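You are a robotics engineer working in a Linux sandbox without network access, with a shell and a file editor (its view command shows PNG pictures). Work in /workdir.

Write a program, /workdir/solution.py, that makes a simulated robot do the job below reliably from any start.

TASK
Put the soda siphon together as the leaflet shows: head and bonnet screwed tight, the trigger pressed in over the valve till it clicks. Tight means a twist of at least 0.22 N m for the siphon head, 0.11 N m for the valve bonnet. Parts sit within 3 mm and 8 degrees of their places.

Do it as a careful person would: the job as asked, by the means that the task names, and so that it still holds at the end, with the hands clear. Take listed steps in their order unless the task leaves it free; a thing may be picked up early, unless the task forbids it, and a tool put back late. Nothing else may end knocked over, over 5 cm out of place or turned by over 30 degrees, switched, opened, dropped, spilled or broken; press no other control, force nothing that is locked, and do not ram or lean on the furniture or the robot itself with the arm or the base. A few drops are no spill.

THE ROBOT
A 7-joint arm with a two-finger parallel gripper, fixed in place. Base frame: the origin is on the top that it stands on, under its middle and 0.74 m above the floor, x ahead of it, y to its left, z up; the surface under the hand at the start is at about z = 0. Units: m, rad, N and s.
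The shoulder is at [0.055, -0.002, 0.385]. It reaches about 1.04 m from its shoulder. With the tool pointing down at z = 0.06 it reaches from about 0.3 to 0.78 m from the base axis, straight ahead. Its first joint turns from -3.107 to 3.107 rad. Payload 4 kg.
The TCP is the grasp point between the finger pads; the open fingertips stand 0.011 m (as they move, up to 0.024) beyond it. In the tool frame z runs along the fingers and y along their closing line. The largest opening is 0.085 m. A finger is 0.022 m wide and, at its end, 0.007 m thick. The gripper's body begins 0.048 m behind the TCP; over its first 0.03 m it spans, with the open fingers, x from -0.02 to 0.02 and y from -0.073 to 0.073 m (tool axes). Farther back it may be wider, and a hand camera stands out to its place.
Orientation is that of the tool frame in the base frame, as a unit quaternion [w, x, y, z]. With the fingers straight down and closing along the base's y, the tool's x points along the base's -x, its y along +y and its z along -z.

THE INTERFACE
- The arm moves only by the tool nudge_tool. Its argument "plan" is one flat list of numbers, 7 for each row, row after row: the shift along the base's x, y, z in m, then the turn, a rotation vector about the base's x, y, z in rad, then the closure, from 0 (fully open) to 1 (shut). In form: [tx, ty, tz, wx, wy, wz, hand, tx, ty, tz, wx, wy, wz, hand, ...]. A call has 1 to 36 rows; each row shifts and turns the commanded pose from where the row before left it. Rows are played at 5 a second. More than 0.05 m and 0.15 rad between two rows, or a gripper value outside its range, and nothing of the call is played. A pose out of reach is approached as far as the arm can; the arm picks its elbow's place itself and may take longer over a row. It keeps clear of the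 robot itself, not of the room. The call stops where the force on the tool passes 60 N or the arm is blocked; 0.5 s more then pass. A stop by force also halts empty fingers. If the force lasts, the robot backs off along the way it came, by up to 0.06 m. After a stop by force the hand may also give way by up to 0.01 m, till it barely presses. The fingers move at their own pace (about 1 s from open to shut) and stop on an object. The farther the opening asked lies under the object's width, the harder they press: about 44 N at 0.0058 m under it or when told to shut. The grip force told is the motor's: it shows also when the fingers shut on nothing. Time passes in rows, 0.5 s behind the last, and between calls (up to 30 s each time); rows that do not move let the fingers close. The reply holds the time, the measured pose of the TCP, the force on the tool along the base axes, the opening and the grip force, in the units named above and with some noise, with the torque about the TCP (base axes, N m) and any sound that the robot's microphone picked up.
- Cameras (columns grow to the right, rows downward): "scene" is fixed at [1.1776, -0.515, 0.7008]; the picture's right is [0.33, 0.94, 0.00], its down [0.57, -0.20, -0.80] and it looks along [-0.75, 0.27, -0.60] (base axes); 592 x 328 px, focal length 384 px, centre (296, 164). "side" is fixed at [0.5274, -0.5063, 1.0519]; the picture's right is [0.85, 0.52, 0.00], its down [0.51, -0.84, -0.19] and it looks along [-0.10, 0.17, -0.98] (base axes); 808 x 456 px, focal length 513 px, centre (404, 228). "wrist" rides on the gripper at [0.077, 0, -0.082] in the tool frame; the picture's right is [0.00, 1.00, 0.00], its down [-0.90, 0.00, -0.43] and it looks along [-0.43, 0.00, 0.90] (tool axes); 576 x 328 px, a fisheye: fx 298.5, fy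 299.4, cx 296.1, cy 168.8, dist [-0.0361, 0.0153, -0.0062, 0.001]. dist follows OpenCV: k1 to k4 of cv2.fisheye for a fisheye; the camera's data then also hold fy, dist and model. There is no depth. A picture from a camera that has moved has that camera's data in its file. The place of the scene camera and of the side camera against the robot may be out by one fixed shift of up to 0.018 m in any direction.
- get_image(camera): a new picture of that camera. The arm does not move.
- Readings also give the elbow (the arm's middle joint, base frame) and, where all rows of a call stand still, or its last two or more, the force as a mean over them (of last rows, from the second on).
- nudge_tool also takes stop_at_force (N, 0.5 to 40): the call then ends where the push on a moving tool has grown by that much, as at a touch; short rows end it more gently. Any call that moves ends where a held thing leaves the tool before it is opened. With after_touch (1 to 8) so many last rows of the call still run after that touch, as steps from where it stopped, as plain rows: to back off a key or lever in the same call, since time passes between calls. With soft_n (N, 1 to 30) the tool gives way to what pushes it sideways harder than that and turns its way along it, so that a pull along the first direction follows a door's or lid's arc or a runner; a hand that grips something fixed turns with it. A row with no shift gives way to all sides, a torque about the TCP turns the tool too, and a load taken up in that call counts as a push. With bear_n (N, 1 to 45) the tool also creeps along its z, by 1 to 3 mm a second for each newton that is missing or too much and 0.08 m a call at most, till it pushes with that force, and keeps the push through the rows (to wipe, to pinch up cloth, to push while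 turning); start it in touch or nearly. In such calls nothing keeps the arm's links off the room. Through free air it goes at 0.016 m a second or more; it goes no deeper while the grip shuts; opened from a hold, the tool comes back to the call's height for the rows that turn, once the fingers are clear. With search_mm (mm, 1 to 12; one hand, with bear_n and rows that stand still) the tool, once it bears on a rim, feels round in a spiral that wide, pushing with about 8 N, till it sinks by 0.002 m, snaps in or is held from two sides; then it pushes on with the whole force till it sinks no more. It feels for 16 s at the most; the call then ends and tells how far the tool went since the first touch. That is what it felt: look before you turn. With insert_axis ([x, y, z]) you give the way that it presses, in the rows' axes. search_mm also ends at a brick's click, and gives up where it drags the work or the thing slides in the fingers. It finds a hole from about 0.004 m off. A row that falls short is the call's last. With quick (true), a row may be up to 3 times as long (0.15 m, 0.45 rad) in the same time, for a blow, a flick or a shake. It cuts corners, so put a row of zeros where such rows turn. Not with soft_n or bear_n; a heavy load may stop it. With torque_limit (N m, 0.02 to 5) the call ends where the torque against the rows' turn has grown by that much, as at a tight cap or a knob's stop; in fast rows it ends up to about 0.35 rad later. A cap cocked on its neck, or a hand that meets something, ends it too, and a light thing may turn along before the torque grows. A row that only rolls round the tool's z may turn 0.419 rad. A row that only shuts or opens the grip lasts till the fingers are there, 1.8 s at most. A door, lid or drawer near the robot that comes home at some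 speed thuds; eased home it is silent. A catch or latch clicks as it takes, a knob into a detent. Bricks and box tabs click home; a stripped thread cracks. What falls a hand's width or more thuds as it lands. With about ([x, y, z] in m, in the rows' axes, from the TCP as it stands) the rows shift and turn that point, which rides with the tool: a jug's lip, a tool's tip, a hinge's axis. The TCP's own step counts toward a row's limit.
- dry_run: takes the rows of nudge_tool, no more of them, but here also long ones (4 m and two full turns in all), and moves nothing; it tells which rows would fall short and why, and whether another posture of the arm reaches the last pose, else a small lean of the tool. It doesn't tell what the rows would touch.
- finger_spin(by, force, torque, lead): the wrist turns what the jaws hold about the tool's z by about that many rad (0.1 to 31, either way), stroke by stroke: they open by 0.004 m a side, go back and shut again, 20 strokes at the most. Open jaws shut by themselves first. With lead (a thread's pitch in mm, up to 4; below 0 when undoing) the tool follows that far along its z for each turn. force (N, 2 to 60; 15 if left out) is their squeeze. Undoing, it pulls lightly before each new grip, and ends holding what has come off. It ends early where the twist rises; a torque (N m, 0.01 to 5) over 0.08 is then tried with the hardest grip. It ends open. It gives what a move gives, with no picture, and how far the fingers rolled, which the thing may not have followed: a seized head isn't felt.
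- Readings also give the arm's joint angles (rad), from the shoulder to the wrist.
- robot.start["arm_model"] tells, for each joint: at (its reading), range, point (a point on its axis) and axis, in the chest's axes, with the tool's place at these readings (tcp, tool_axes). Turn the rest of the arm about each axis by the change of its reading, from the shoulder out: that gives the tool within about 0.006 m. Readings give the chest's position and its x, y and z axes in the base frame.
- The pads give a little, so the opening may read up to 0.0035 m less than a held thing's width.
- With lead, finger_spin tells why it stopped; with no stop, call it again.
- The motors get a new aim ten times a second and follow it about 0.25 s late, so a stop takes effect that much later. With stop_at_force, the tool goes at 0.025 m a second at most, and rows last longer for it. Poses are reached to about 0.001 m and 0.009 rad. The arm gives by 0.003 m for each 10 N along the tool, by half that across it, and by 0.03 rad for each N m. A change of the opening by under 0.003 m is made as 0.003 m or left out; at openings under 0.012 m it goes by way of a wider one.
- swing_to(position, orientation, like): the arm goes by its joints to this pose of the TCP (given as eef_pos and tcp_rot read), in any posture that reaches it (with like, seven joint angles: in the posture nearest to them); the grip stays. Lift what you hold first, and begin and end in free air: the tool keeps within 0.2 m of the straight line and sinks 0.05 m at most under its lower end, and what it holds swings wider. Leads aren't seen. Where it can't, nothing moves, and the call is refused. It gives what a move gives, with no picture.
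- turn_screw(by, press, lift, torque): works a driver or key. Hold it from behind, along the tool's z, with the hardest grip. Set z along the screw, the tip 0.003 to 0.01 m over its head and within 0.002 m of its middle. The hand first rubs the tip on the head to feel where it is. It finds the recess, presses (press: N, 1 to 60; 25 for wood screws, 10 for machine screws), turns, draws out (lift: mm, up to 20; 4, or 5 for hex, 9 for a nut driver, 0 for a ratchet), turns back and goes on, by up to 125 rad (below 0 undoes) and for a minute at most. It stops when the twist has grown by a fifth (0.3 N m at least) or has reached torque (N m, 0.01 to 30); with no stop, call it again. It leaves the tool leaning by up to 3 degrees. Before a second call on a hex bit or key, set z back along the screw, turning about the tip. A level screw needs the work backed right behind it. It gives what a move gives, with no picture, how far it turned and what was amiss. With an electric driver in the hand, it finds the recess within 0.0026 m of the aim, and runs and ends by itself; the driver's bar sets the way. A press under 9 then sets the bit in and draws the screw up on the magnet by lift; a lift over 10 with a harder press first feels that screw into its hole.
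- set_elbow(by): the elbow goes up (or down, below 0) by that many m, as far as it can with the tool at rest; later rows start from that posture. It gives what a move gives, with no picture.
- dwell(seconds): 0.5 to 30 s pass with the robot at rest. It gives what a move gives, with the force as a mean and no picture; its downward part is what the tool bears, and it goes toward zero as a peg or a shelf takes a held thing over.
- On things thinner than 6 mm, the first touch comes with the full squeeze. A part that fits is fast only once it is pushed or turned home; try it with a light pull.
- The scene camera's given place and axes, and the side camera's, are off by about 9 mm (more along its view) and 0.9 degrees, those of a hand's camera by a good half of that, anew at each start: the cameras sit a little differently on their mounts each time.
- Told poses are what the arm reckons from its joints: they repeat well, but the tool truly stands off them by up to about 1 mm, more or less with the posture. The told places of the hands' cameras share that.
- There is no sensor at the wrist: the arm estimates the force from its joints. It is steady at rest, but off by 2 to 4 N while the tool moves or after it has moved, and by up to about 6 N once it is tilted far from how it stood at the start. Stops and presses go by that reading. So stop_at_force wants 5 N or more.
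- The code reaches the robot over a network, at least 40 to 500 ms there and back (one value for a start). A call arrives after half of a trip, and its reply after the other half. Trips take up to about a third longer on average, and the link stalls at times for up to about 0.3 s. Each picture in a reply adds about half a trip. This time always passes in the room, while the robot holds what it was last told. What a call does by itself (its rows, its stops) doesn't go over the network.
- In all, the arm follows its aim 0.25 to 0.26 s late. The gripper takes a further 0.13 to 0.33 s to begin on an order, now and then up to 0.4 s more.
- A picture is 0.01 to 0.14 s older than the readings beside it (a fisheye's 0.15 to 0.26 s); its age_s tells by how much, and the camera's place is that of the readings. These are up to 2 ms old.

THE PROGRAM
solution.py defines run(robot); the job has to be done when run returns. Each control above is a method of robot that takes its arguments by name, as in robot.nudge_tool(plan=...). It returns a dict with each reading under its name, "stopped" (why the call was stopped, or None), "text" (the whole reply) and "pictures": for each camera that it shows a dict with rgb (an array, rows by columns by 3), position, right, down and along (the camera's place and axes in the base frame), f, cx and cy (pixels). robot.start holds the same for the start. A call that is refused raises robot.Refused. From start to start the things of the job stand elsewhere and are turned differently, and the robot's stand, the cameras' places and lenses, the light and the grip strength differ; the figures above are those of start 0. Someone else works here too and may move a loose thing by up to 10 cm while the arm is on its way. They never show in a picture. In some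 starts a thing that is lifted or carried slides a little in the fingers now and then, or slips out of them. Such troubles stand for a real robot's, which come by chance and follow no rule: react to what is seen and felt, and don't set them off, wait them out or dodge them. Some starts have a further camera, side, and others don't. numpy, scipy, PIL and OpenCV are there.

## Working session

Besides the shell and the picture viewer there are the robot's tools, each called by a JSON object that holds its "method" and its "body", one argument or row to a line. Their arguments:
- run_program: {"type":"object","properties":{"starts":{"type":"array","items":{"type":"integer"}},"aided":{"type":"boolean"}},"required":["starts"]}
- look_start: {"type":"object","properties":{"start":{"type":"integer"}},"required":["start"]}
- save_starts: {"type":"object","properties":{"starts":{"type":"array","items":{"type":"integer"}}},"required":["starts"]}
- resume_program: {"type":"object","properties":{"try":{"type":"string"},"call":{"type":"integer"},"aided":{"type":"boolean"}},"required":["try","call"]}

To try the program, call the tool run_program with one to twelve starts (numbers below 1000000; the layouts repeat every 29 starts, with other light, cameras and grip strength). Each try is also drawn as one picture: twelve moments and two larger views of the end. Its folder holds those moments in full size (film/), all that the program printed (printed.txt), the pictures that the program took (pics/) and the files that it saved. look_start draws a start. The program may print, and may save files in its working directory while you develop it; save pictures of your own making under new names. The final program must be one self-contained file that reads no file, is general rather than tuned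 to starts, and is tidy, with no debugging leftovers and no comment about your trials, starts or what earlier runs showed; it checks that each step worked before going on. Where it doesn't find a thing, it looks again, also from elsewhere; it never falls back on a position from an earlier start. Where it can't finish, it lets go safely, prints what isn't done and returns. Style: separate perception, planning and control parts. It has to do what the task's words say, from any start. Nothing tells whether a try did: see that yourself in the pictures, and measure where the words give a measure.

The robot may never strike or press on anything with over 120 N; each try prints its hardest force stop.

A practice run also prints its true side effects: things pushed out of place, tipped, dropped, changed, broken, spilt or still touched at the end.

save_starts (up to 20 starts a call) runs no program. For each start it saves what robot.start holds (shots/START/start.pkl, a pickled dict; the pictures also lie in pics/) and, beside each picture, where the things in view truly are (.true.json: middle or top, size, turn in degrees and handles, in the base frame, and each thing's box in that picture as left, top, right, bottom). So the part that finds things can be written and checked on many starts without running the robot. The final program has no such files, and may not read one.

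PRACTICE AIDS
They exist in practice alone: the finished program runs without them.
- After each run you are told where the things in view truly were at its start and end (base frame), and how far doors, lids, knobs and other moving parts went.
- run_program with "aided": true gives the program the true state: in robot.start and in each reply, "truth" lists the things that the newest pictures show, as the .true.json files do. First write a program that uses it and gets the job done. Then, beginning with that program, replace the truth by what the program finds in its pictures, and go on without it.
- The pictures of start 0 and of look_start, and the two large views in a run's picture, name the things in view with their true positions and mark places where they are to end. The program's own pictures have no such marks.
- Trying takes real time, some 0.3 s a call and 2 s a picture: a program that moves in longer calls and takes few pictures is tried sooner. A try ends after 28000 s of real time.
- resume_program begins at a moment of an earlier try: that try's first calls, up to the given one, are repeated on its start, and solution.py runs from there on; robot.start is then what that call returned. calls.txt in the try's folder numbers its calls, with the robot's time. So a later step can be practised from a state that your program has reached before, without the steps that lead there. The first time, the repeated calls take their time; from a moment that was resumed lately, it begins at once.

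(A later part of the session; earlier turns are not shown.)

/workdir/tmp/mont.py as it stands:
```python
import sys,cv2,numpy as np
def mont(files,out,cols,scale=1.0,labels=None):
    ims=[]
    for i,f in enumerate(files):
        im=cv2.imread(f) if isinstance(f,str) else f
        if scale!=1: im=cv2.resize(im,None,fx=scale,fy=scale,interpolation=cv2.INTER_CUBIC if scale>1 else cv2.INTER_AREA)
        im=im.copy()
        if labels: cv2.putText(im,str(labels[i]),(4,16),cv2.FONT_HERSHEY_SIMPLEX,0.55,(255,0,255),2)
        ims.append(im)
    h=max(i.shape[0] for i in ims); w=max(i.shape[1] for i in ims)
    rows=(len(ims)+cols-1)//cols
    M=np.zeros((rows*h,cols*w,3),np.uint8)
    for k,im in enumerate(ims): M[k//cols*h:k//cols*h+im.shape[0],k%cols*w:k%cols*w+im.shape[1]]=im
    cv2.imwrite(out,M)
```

View /workdir/tmp/m1.png

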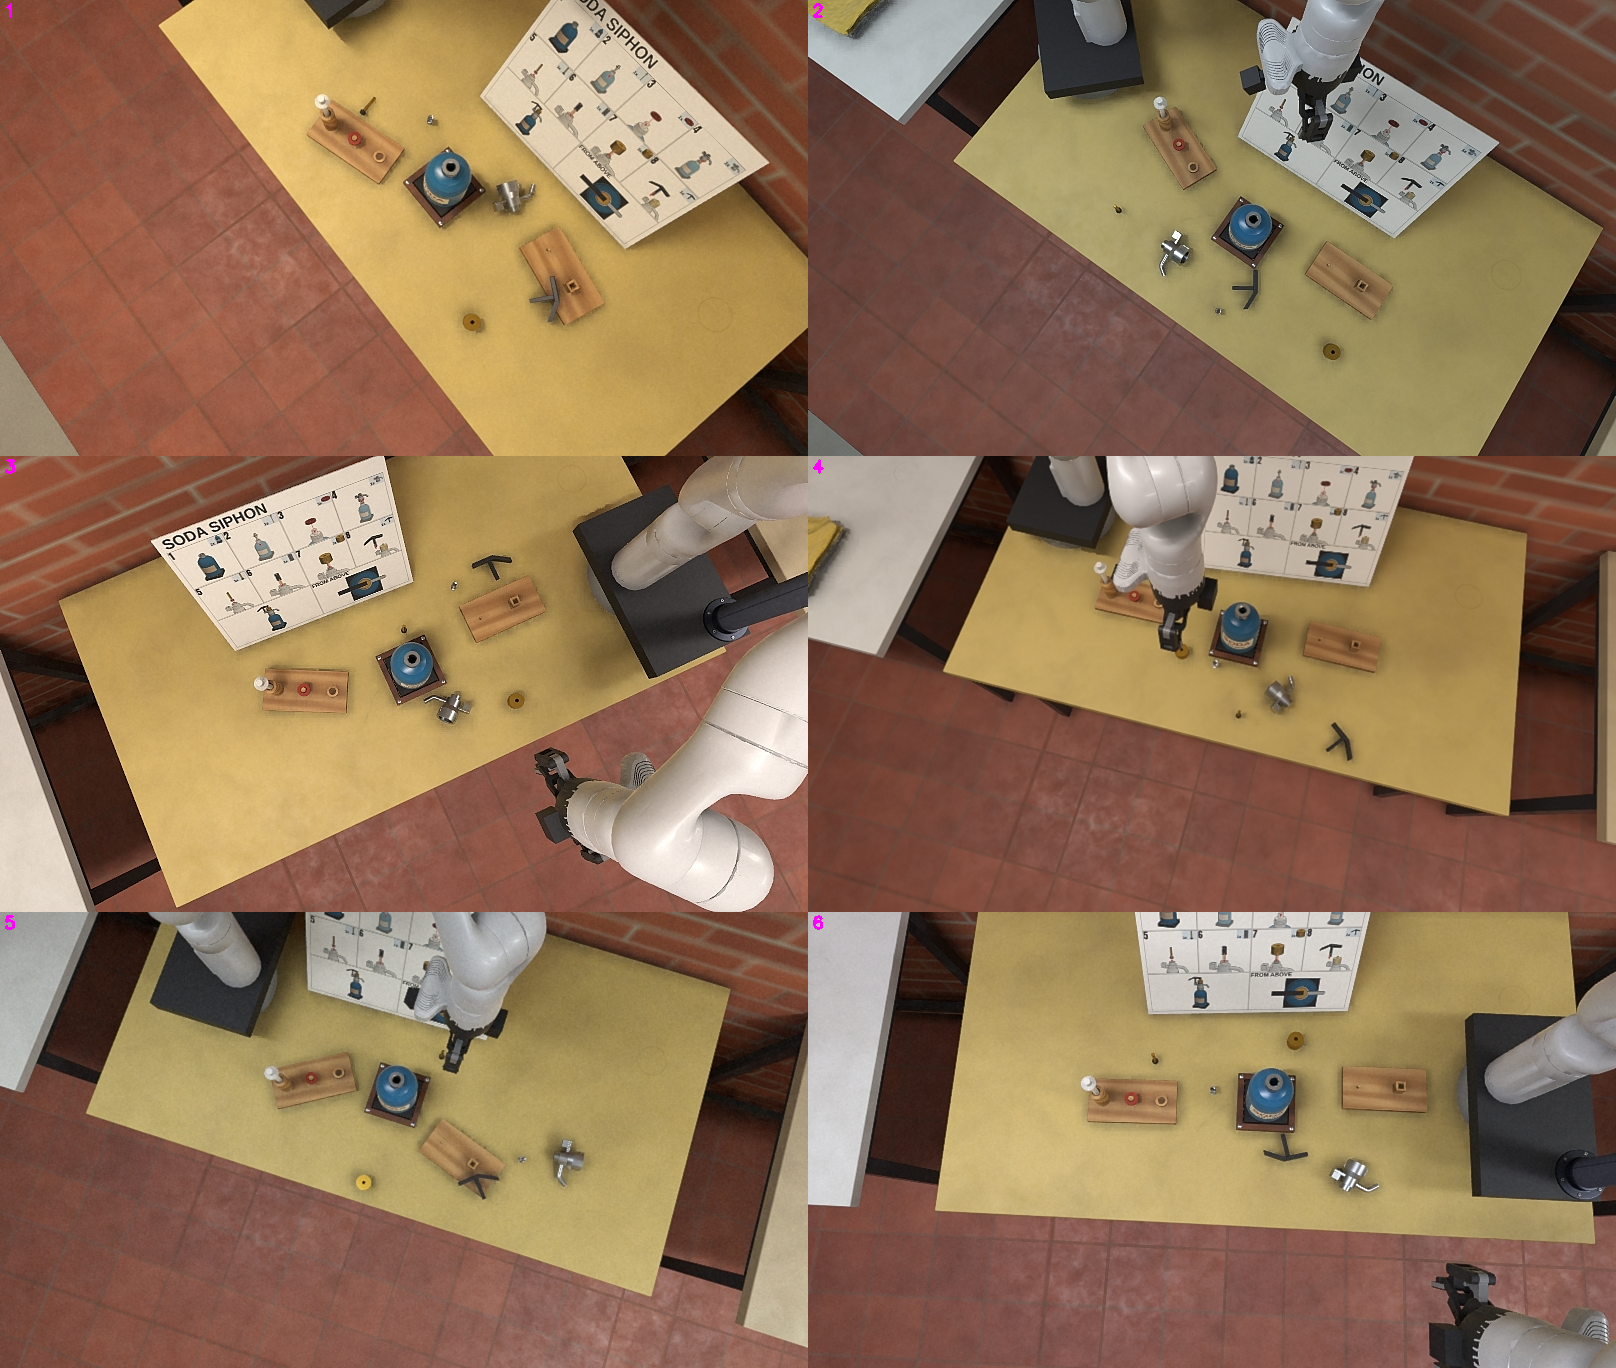

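View /workdir/tmp/m2.png

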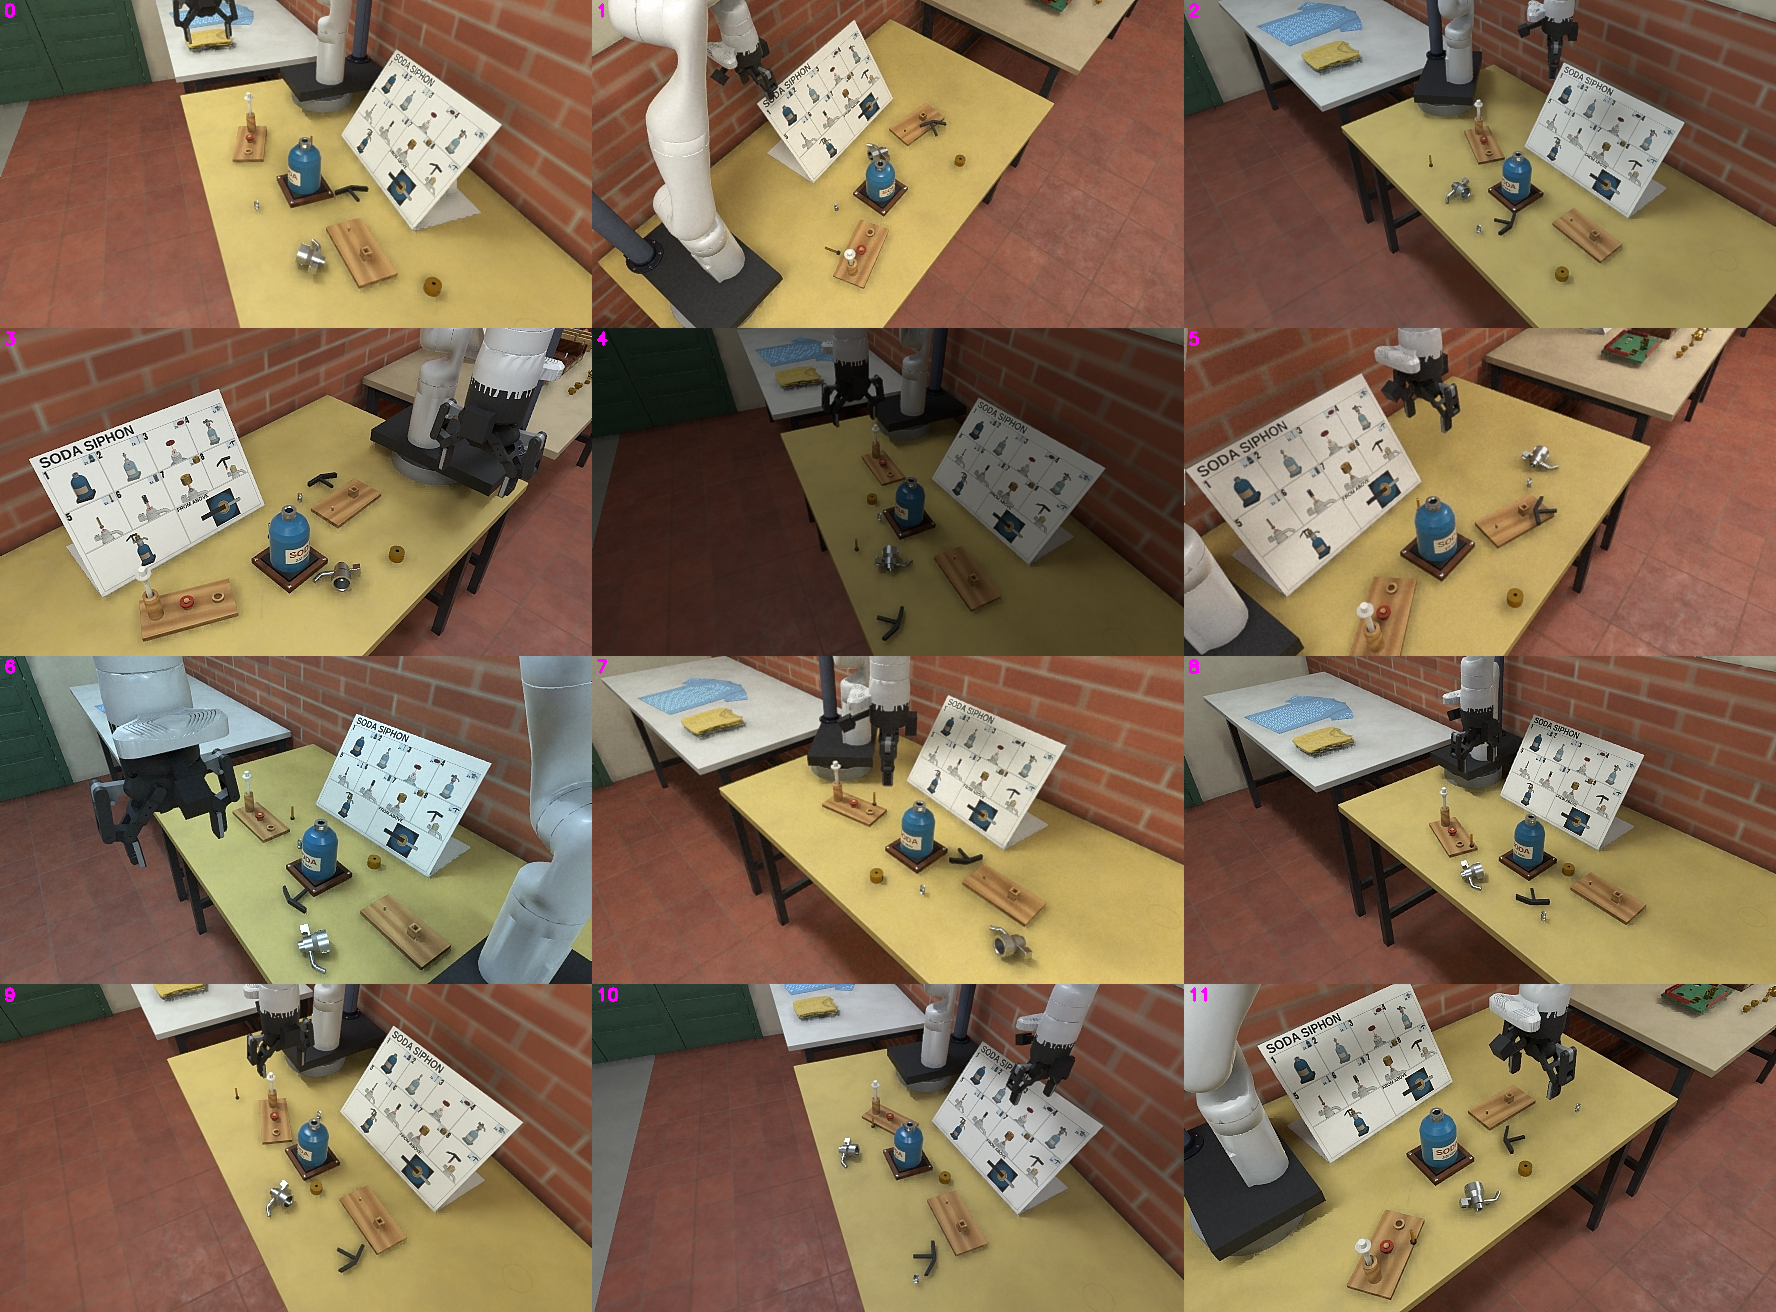

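View /workdir/tmp/leaf.png

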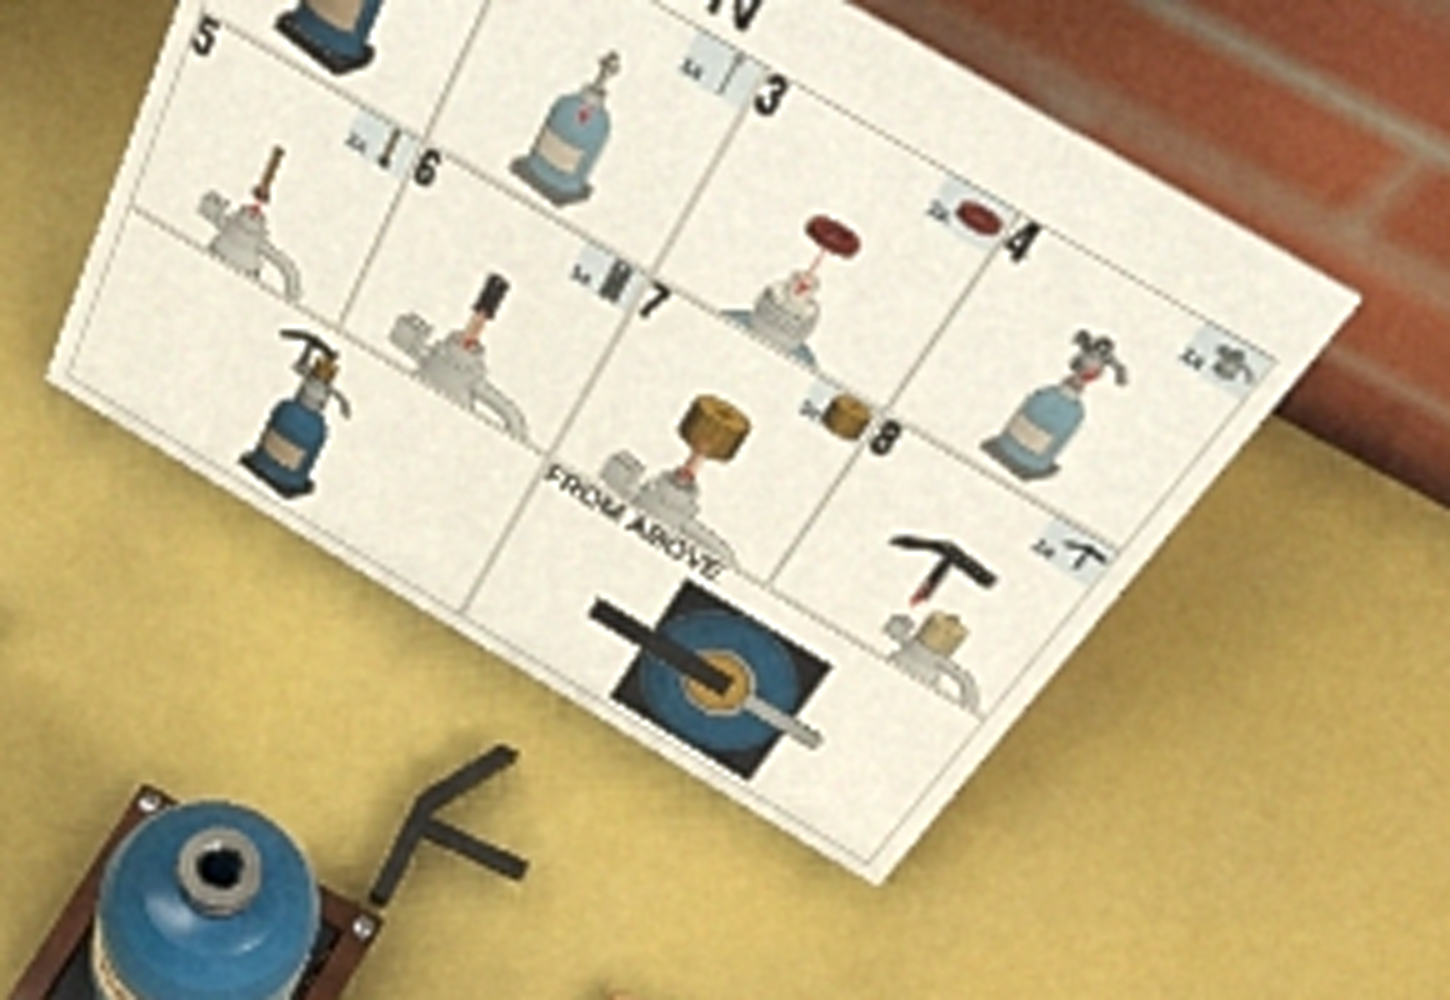

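```bash
cd /workdir; cat > solution.py <<'E'
import numpy as np, pickle, os, sys, time
from scipy.spatial.transform import Rotation as Rot
def q2R(q): return Rot.from_quat([q[1],q[2],q[3],q[0]]).as_matrix()
def R2q(R):
    x,y,z,w=Rot.from_matrix(R).as_quat(); return [w,x,y,z]
DOWN=np.diag([-1.,1,-1])
def Rz(a): return Rot.from_rotvec([0,0,a]).as_matrix()
def Ry(a): return Rot.from_rotvec([0,a,0]).as_matrix()
class A:
    def __init__(s,robot):
        s.r=robot; s.last=robot.start; s.p=np.array(robot.start['eef_pos']); s.R=q2R(robot.start['tcp_rot']); s.g=0
    def go(s,p,R):
        p=np.array(p,float); d=p-s.p; w=Rot.from_matrix(R@s.R.T).as_rotvec()
        n=int(max(1,np.ceil(np.linalg.norm(d)/0.04),np.ceil(np.linalg.norm(w)/0.13)))
        plan=(list(d/n)+list(w/n)+[s.g])*n+[0,0,0,0,0,0,s.g]*2
        s.last=s.r.nudge_tool(plan=[float(x) for x in plan]); s.p=p; s.R=R
        print('err',np.round(np.array(s.last['eef_pos'])-p,4),s.last['stopped'],list(s.last['pictures']))
def run(robot):
    print(os.getcwd(),sys.version,[m for m in dir(robot) if not m.startswith('_')])
    print(robot.start.keys()); print(robot.start['truth'])
    a=A(robot)
    a.go([0.45,-0.25,0.36],DOWN)
    print(a.last['text']); print({k:v for k,v in a.last.items() if k not in('pictures','text')})
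    r=robot.get_image(camera='wrist'); print(r['text']); print(r.keys())
    # leaflet
    a.go([0.5,-0.13,0.3],Rz(1.57)@Ry(-0.4)@DOWN); robot.get_image(camera='wrist')
    a.go([0.5,-0.1,0.24],Rz(1.57)@Ry(-0.5)@DOWN); robot.get_image(camera='wrist')
    a.go([0.45,-0.24,0.3],Rz(0)@DOWN); robot.get_image(camera='wrist')
    a.go([0.45,-0.24,0.19],Rz(0)@DOWN); robot.get_image(camera='wrist')
    a.go([0.671,-0.306,0.25],Rz(0)@DOWN); robot.get_image(camera='wrist')
    a.go([0.671,-0.306,0.08],Rz(0)@DOWN); robot.get_image(camera='wrist')
    a.go([0.671,-0.306,0.08],Rz(-1.5)@DOWN); robot.get_image(camera='wrist')
    r=robot.dry_run(plan=[0.3,0,0,0,0,0,0]); print(r['text']); print(r.keys())
E
```

```text
(no output)
```

{"method": "run_program", "body": {
  "starts": [0],
  "aided": true
}}

```text
start 0: the program ran to its end; ended at 21 s after 17 calls; force stops 0; side effects: none; picture: runs/003_start0/film.png
truly, at the start (base frame, m): dip tube middle [0.146, -0.303, 0.078], turned -19.0 degrees; neck seal middle [0.203, -0.323, 0.027], turned -19.0 degrees; valve stem middle [0.288, -0.156, 0.023], turned -100.0 degrees; valve spring middle [0.48, -0.378, 0.012], turned 133.0 degrees; siphon head middle [0.671, -0.306, 0.016], turned 146.0 degrees; valve bonnet middle [0.826, -0.108, 0.011], turned -52.0 degrees; siphon trigger middle [0.521, -0.13, 0.007], turned -85.0 degrees; parts board middle [0.203, -0.323, 0.036], turned -19.0 degrees; siphon bottle middle [0.45, -0.24, 0.078], turned 0.0 degrees
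truly, at the end (base frame, m): dip tube middle [0.146, -0.303, 0.078], turned -19.0 degrees; neck seal middle [0.203, -0.323, 0.027], turned -19.0 degrees; valve stem middle [0.288, -0.156, 0.023], turned -100.0 degrees; valve spring middle [0.48, -0.378, 0.012], turned 133.0 degrees; siphon head middle [0.671, -0.306, 0.016], turned 146.0 degrees; valve bonnet middle [0.826, -0.108, 0.011], turned -52.0 degrees; siphon trigger middle [0.521, -0.13, 0.007], turned -85.0 degrees; parts board middle [0.69, -0.2, 0.017], turned 0.0 degrees; siphon bottle middle [0.45, -0.24, 0.078], turned 0.0 degrees; leaflet middle [0.472, 0.047, 0.133], turned -2.0 degrees
0.43, 0.42], 'wrist_torque': [-0.03, 0.05, -0.07], 'width': 0.0851, 'grip_force': 0.0, 'joint angles': [-0.599, 0.408, -0.042, 1.496, 0.017, 1.239, -2.588], 'elbow': [0.195, -0.099, 0.7709], "joints allow a turn about the tool's z of": [0.524, -6.283], 'chest position': [-0.0002, -0.0001, 0.3847], 'chest axes': [[1.0, 0.0, 0.0], [0.0, 1.0, 0.0], [0.0, 0.0, 1.0]], 'truth': [{'name': 'dip tube', 'centre': [0.146, -0.303, 0.078], 'size': [0.027, 0.027, 0.132], 'yaw': -19.0, 'tilt': 0, 'foot_top_z': [0.012, 0.144]}, {'name': 'neck seal', 'centre': [0.203, -0.323, 0.027], 'size': [0.027, 0.027, 0.005], 'yaw': -19.0, 'tilt': 0, 'foot_top_z': [0.024, 0.029]}, {'name': 'valve stem', 'centre': [0.288, -0.156, 0.023], 'size': [0.013, 0.013, 0.046], 'yaw': -100.0, 'tilt': 0, 'foot_top_z': [0.0, 0.046]}, {'name': 'valve spring', 'centre': [0.48, -0.378, 0.012], 'size': [0.013, 0.013, 0.024], 'yaw': 133.0, 'tilt': 0, 'foot_top_z': [0.0, 0.024]}, {'name': 'siphon head', 'centre': [0.671, -0.306, 0.016], 'size': [0.101, 0.042, 0.058], 'yaw': 146.0, 'tilt': 100, 'foot_top_z': [-0.022, 0.054]}, {'name': 'valve bonnet', 'centre': [0.826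, -0.108, 0.011], 'size': [0.032, 0.032, 0.022], 'yaw': -52.0, 'tilt': 0, 'foot_top_z': [0.0, 0.022]}, {'name': 'siphon trigger', 'centre': [0.521, -0.13, 0.007], 'size': [0.084, 0.014, 0.055], 'yaw': -85.0, 'tilt': 90, 'foot_top_z': [0.0, 0.014]}, {'name': 'siphon bottle', 'centre': [0.45, -0.24, 0.078], 'size': [0.088, 0.088, 0.155], 'yaw': 0.0, 'tilt': 0, 'foot_top_z': [0.0, 0.155]}, {'name': 'leaflet', 'centre': [0.472, 0.047, 0.133], 'size': [0.42, 0.193, 0.265], 'yaw': -2.0, 'tilt': 0, 'foot_top_z': [0.0, 0.265]}, {'name': 'parts board', 'centre': [0.69, -0.2, 0.017], 'size': [0.17, 0.09, 0.034], 'yaw': 0.0, 'tilt': 0, 'foot_top_z': [0.0, 0.034]}, {'name': 'parts board', 'centre': [0.203, -0.323, 0.036], 'size': [0.18, 0.09, 0.072], 'yaw': -19.0, 'tilt': 0, 'foot_top_z': [0.0, 0.072]}]}
taken
dict_keys(['stopped', 'text', 'taken', 'truth', 'pictures'])
err [-0.0003  0.0001  0.0001] None []
err [-0.0002  0.0005 -0.0001] None []
err [ 0.     -0.0005  0.    ] None []
err [ 0.0004 -0.0008 -0.0005] None []
err [ 0.0001 -0.0002 -0.0008] None []
err [-0.0002  0.0003 -0.0008] None []
err [-0.0001  0.0001 -0.0014] None []
would fall short: row 1 (row 1: joint 7 at its end (1 is at the shoulder); short by 0.298 m and 0.0 rad; no clear posture reaches the last pose from here)
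dict_keys(['stopped', 'text', 'would fall short', 'truth', 'pictures'])
```

```bash
cd /workdir; ls -R runs/003_start0 | head -60; cut -c1-400 runs/003_start0/printed.txt; cat runs/003_start0/calls.txt | cut -c1-200; python3 -c "
import sys,glob; sys.path.insert(0,'tmp')
from mont import *
fs=sorted(glob.glob('runs/003_start0/pics/*wrist.png'))
print(fs)
mont(fs[-8:],'tmp/m1.png',2,scale=1.5)
"
```

```text
runs/003_start0:
calls.txt
film
film.png
pics
printed.txt
solution.py

runs/003_start0/film:
00_0s.png
01_0s.png
02_6s.png
03_6s.png
04_6s.png
05_11s.png
06_11s.png
07_18s.png
08_18s.png
09_18s.png
10_21s.png
11_21s.png

runs/003_start0/pics:
000_scene.json
000_scene.png
000_side.json
000_side.png
000_wrist.json
000_wrist.png
002_wrist.json
002_wrist.png
005_wrist.json
005_wrist.png
007_wrist.json
007_wrist.png
010_wrist.json
010_wrist.png
012_wrist.json
012_wrist.png
014_wrist.json
014_wrist.png
017_wrist.json
017_wrist.png
019_wrist.json
019_wrist.png
/workdir/runs/003_start0 3.13.15 (main, Aug  5 2026, 12:25:43) [GCC 15.3.0] ['Refused', 'start']
dict_keys(['stopped', 'text', 'clock', 'eef_pos', 'tcp_rot', 'contact_force', 'wrist_torque', 'width', 'grip_force', 'joint angles', 'elbow', 'chest position', 'chest axes', 'truth', 'pictures', 'arm_model'])
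[{'name': 'dip tube', 'centre': [0.146, -0.303, 0.078], 'size': [0.027, 0.027, 0.132], 'yaw': -19.0, 'tilt': 0, 'foot_top_z': [0.012, 0.144]}, {'name': 'neck seal', 'centre': [0.203, -0.323, 0.027], 'size': [0.027, 0.027, 0.005], 'yaw': -19.0, 'tilt': 0, 'foot_top_z': [0.024, 0.029]}, {'name': 'valve stem', 'centre': [0.288, -0.156, 0.023], 'size': [0.013, 0.013, 0.046], 'yaw': -100.0, 'tilt': 0, 
err [ 0.0006  0.0008 -0.0012] None []
clock: 2.4
eef_pos: [0.4506, -0.2492, 0.3588]
tcp_rot: [-0.001, 0.0, 1.0, 0.0]
contact_force: [0.9, 0.1, 0.4]
mean force: [1.38, 0.43, 0.42]
wrist_torque: [-0.03, 0.05, -0.07]
width: 0.0851
grip_force: 0.0
joint angles: [-0.599, 0.408, -0.042, 1.496, 0.017, 1.239, -2.588]
elbow: [0.195, -0.099, 0.7709]
joints allow a turn about the tool's z of: [0.524, -6.283]
chest position: [-0.0002, -0.0001, 0.3847]
chest axes: [[1.0, 0.0, 0.0], [0.0, 1.0, 0.0], [0.0, 0.0, 1.0]]
{'stopped': None, 'clock': 2.4, 'eef_pos': [0.4506, -0.2492, 0.3588], 'tcp_rot': [-0.001, 0.0, 1.0, 0.0], 'contact_force': [0.9, 0.1, 0.4], 'mean force': [1.38, 0.43, 0.42], 'wrist_torque': [-0.03, 0.05, -0.07], 'width': 0.0851, 'grip_force': 0.0, 'joint angles': [-0.599, 0.408, -0.042, 1.496, 0.017, 1.239, -2.588], 'elbow': [0.195, -0.099, 0.7709], "joints allow a turn about the tool's z of": [0.
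taken
dict_keys(['stopped', 'text', 'taken', 'truth', 'pictures'])
err [-0.0003  0.0001  0.0001] None []
err [-0.0002  0.0005 -0.0001] None []
err [ 0.     -0.0005  0.    ] None []
err [ 0.0004 -0.0008 -0.0005] None []
err [ 0.0001 -0.0002 -0.0008] None []
err [-0.0002  0.0003 -0.0008] None []
err [-0.0001  0.0001 -0.0014] None []
would fall short: row 1 (row 1: joint 7 at its end (1 is at the shoulder); short by 0.298 m and 0.0 rad; no clear posture reaches the last pose from here)
dict_keys(['stopped', 'text', 'would fall short', 'truth', 'pictures'])
1 2.4 s nudge_tool
2 2.5 s get_image
3 6.2 s nudge_tool
4 6.2 s get_image
5 7.7 s nudge_tool
6 7.8 s get_image
7 11.4 s nudge_tool
8 11.5 s get_image
9 13.2 s nudge_tool
10 13.3 s get_image
11 15.7 s nudge_tool
12 15.8 s get_image
13 17.8 s nudge_tool
14 17.9 s get_image
15 21.1 s nudge_tool
16 21.2 s get_image
17 21.4 s dry_run
['runs/003_start0/pics/000_wrist.png', 'runs/003_start0/pics/002_wrist.png', 'runs/003_start0/pics/005_wrist.png', 'runs/003_start0/pics/007_wrist.png', 'runs/003_start0/pics/010_wrist.png', 'runs/003_start0/pics/012_wrist.png', 'runs/003_start0/pics/014_wrist.png', 'runs/003_start0/pics/017_wrist.png', 'runs/003_start0/pics/019_wrist.png']
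```

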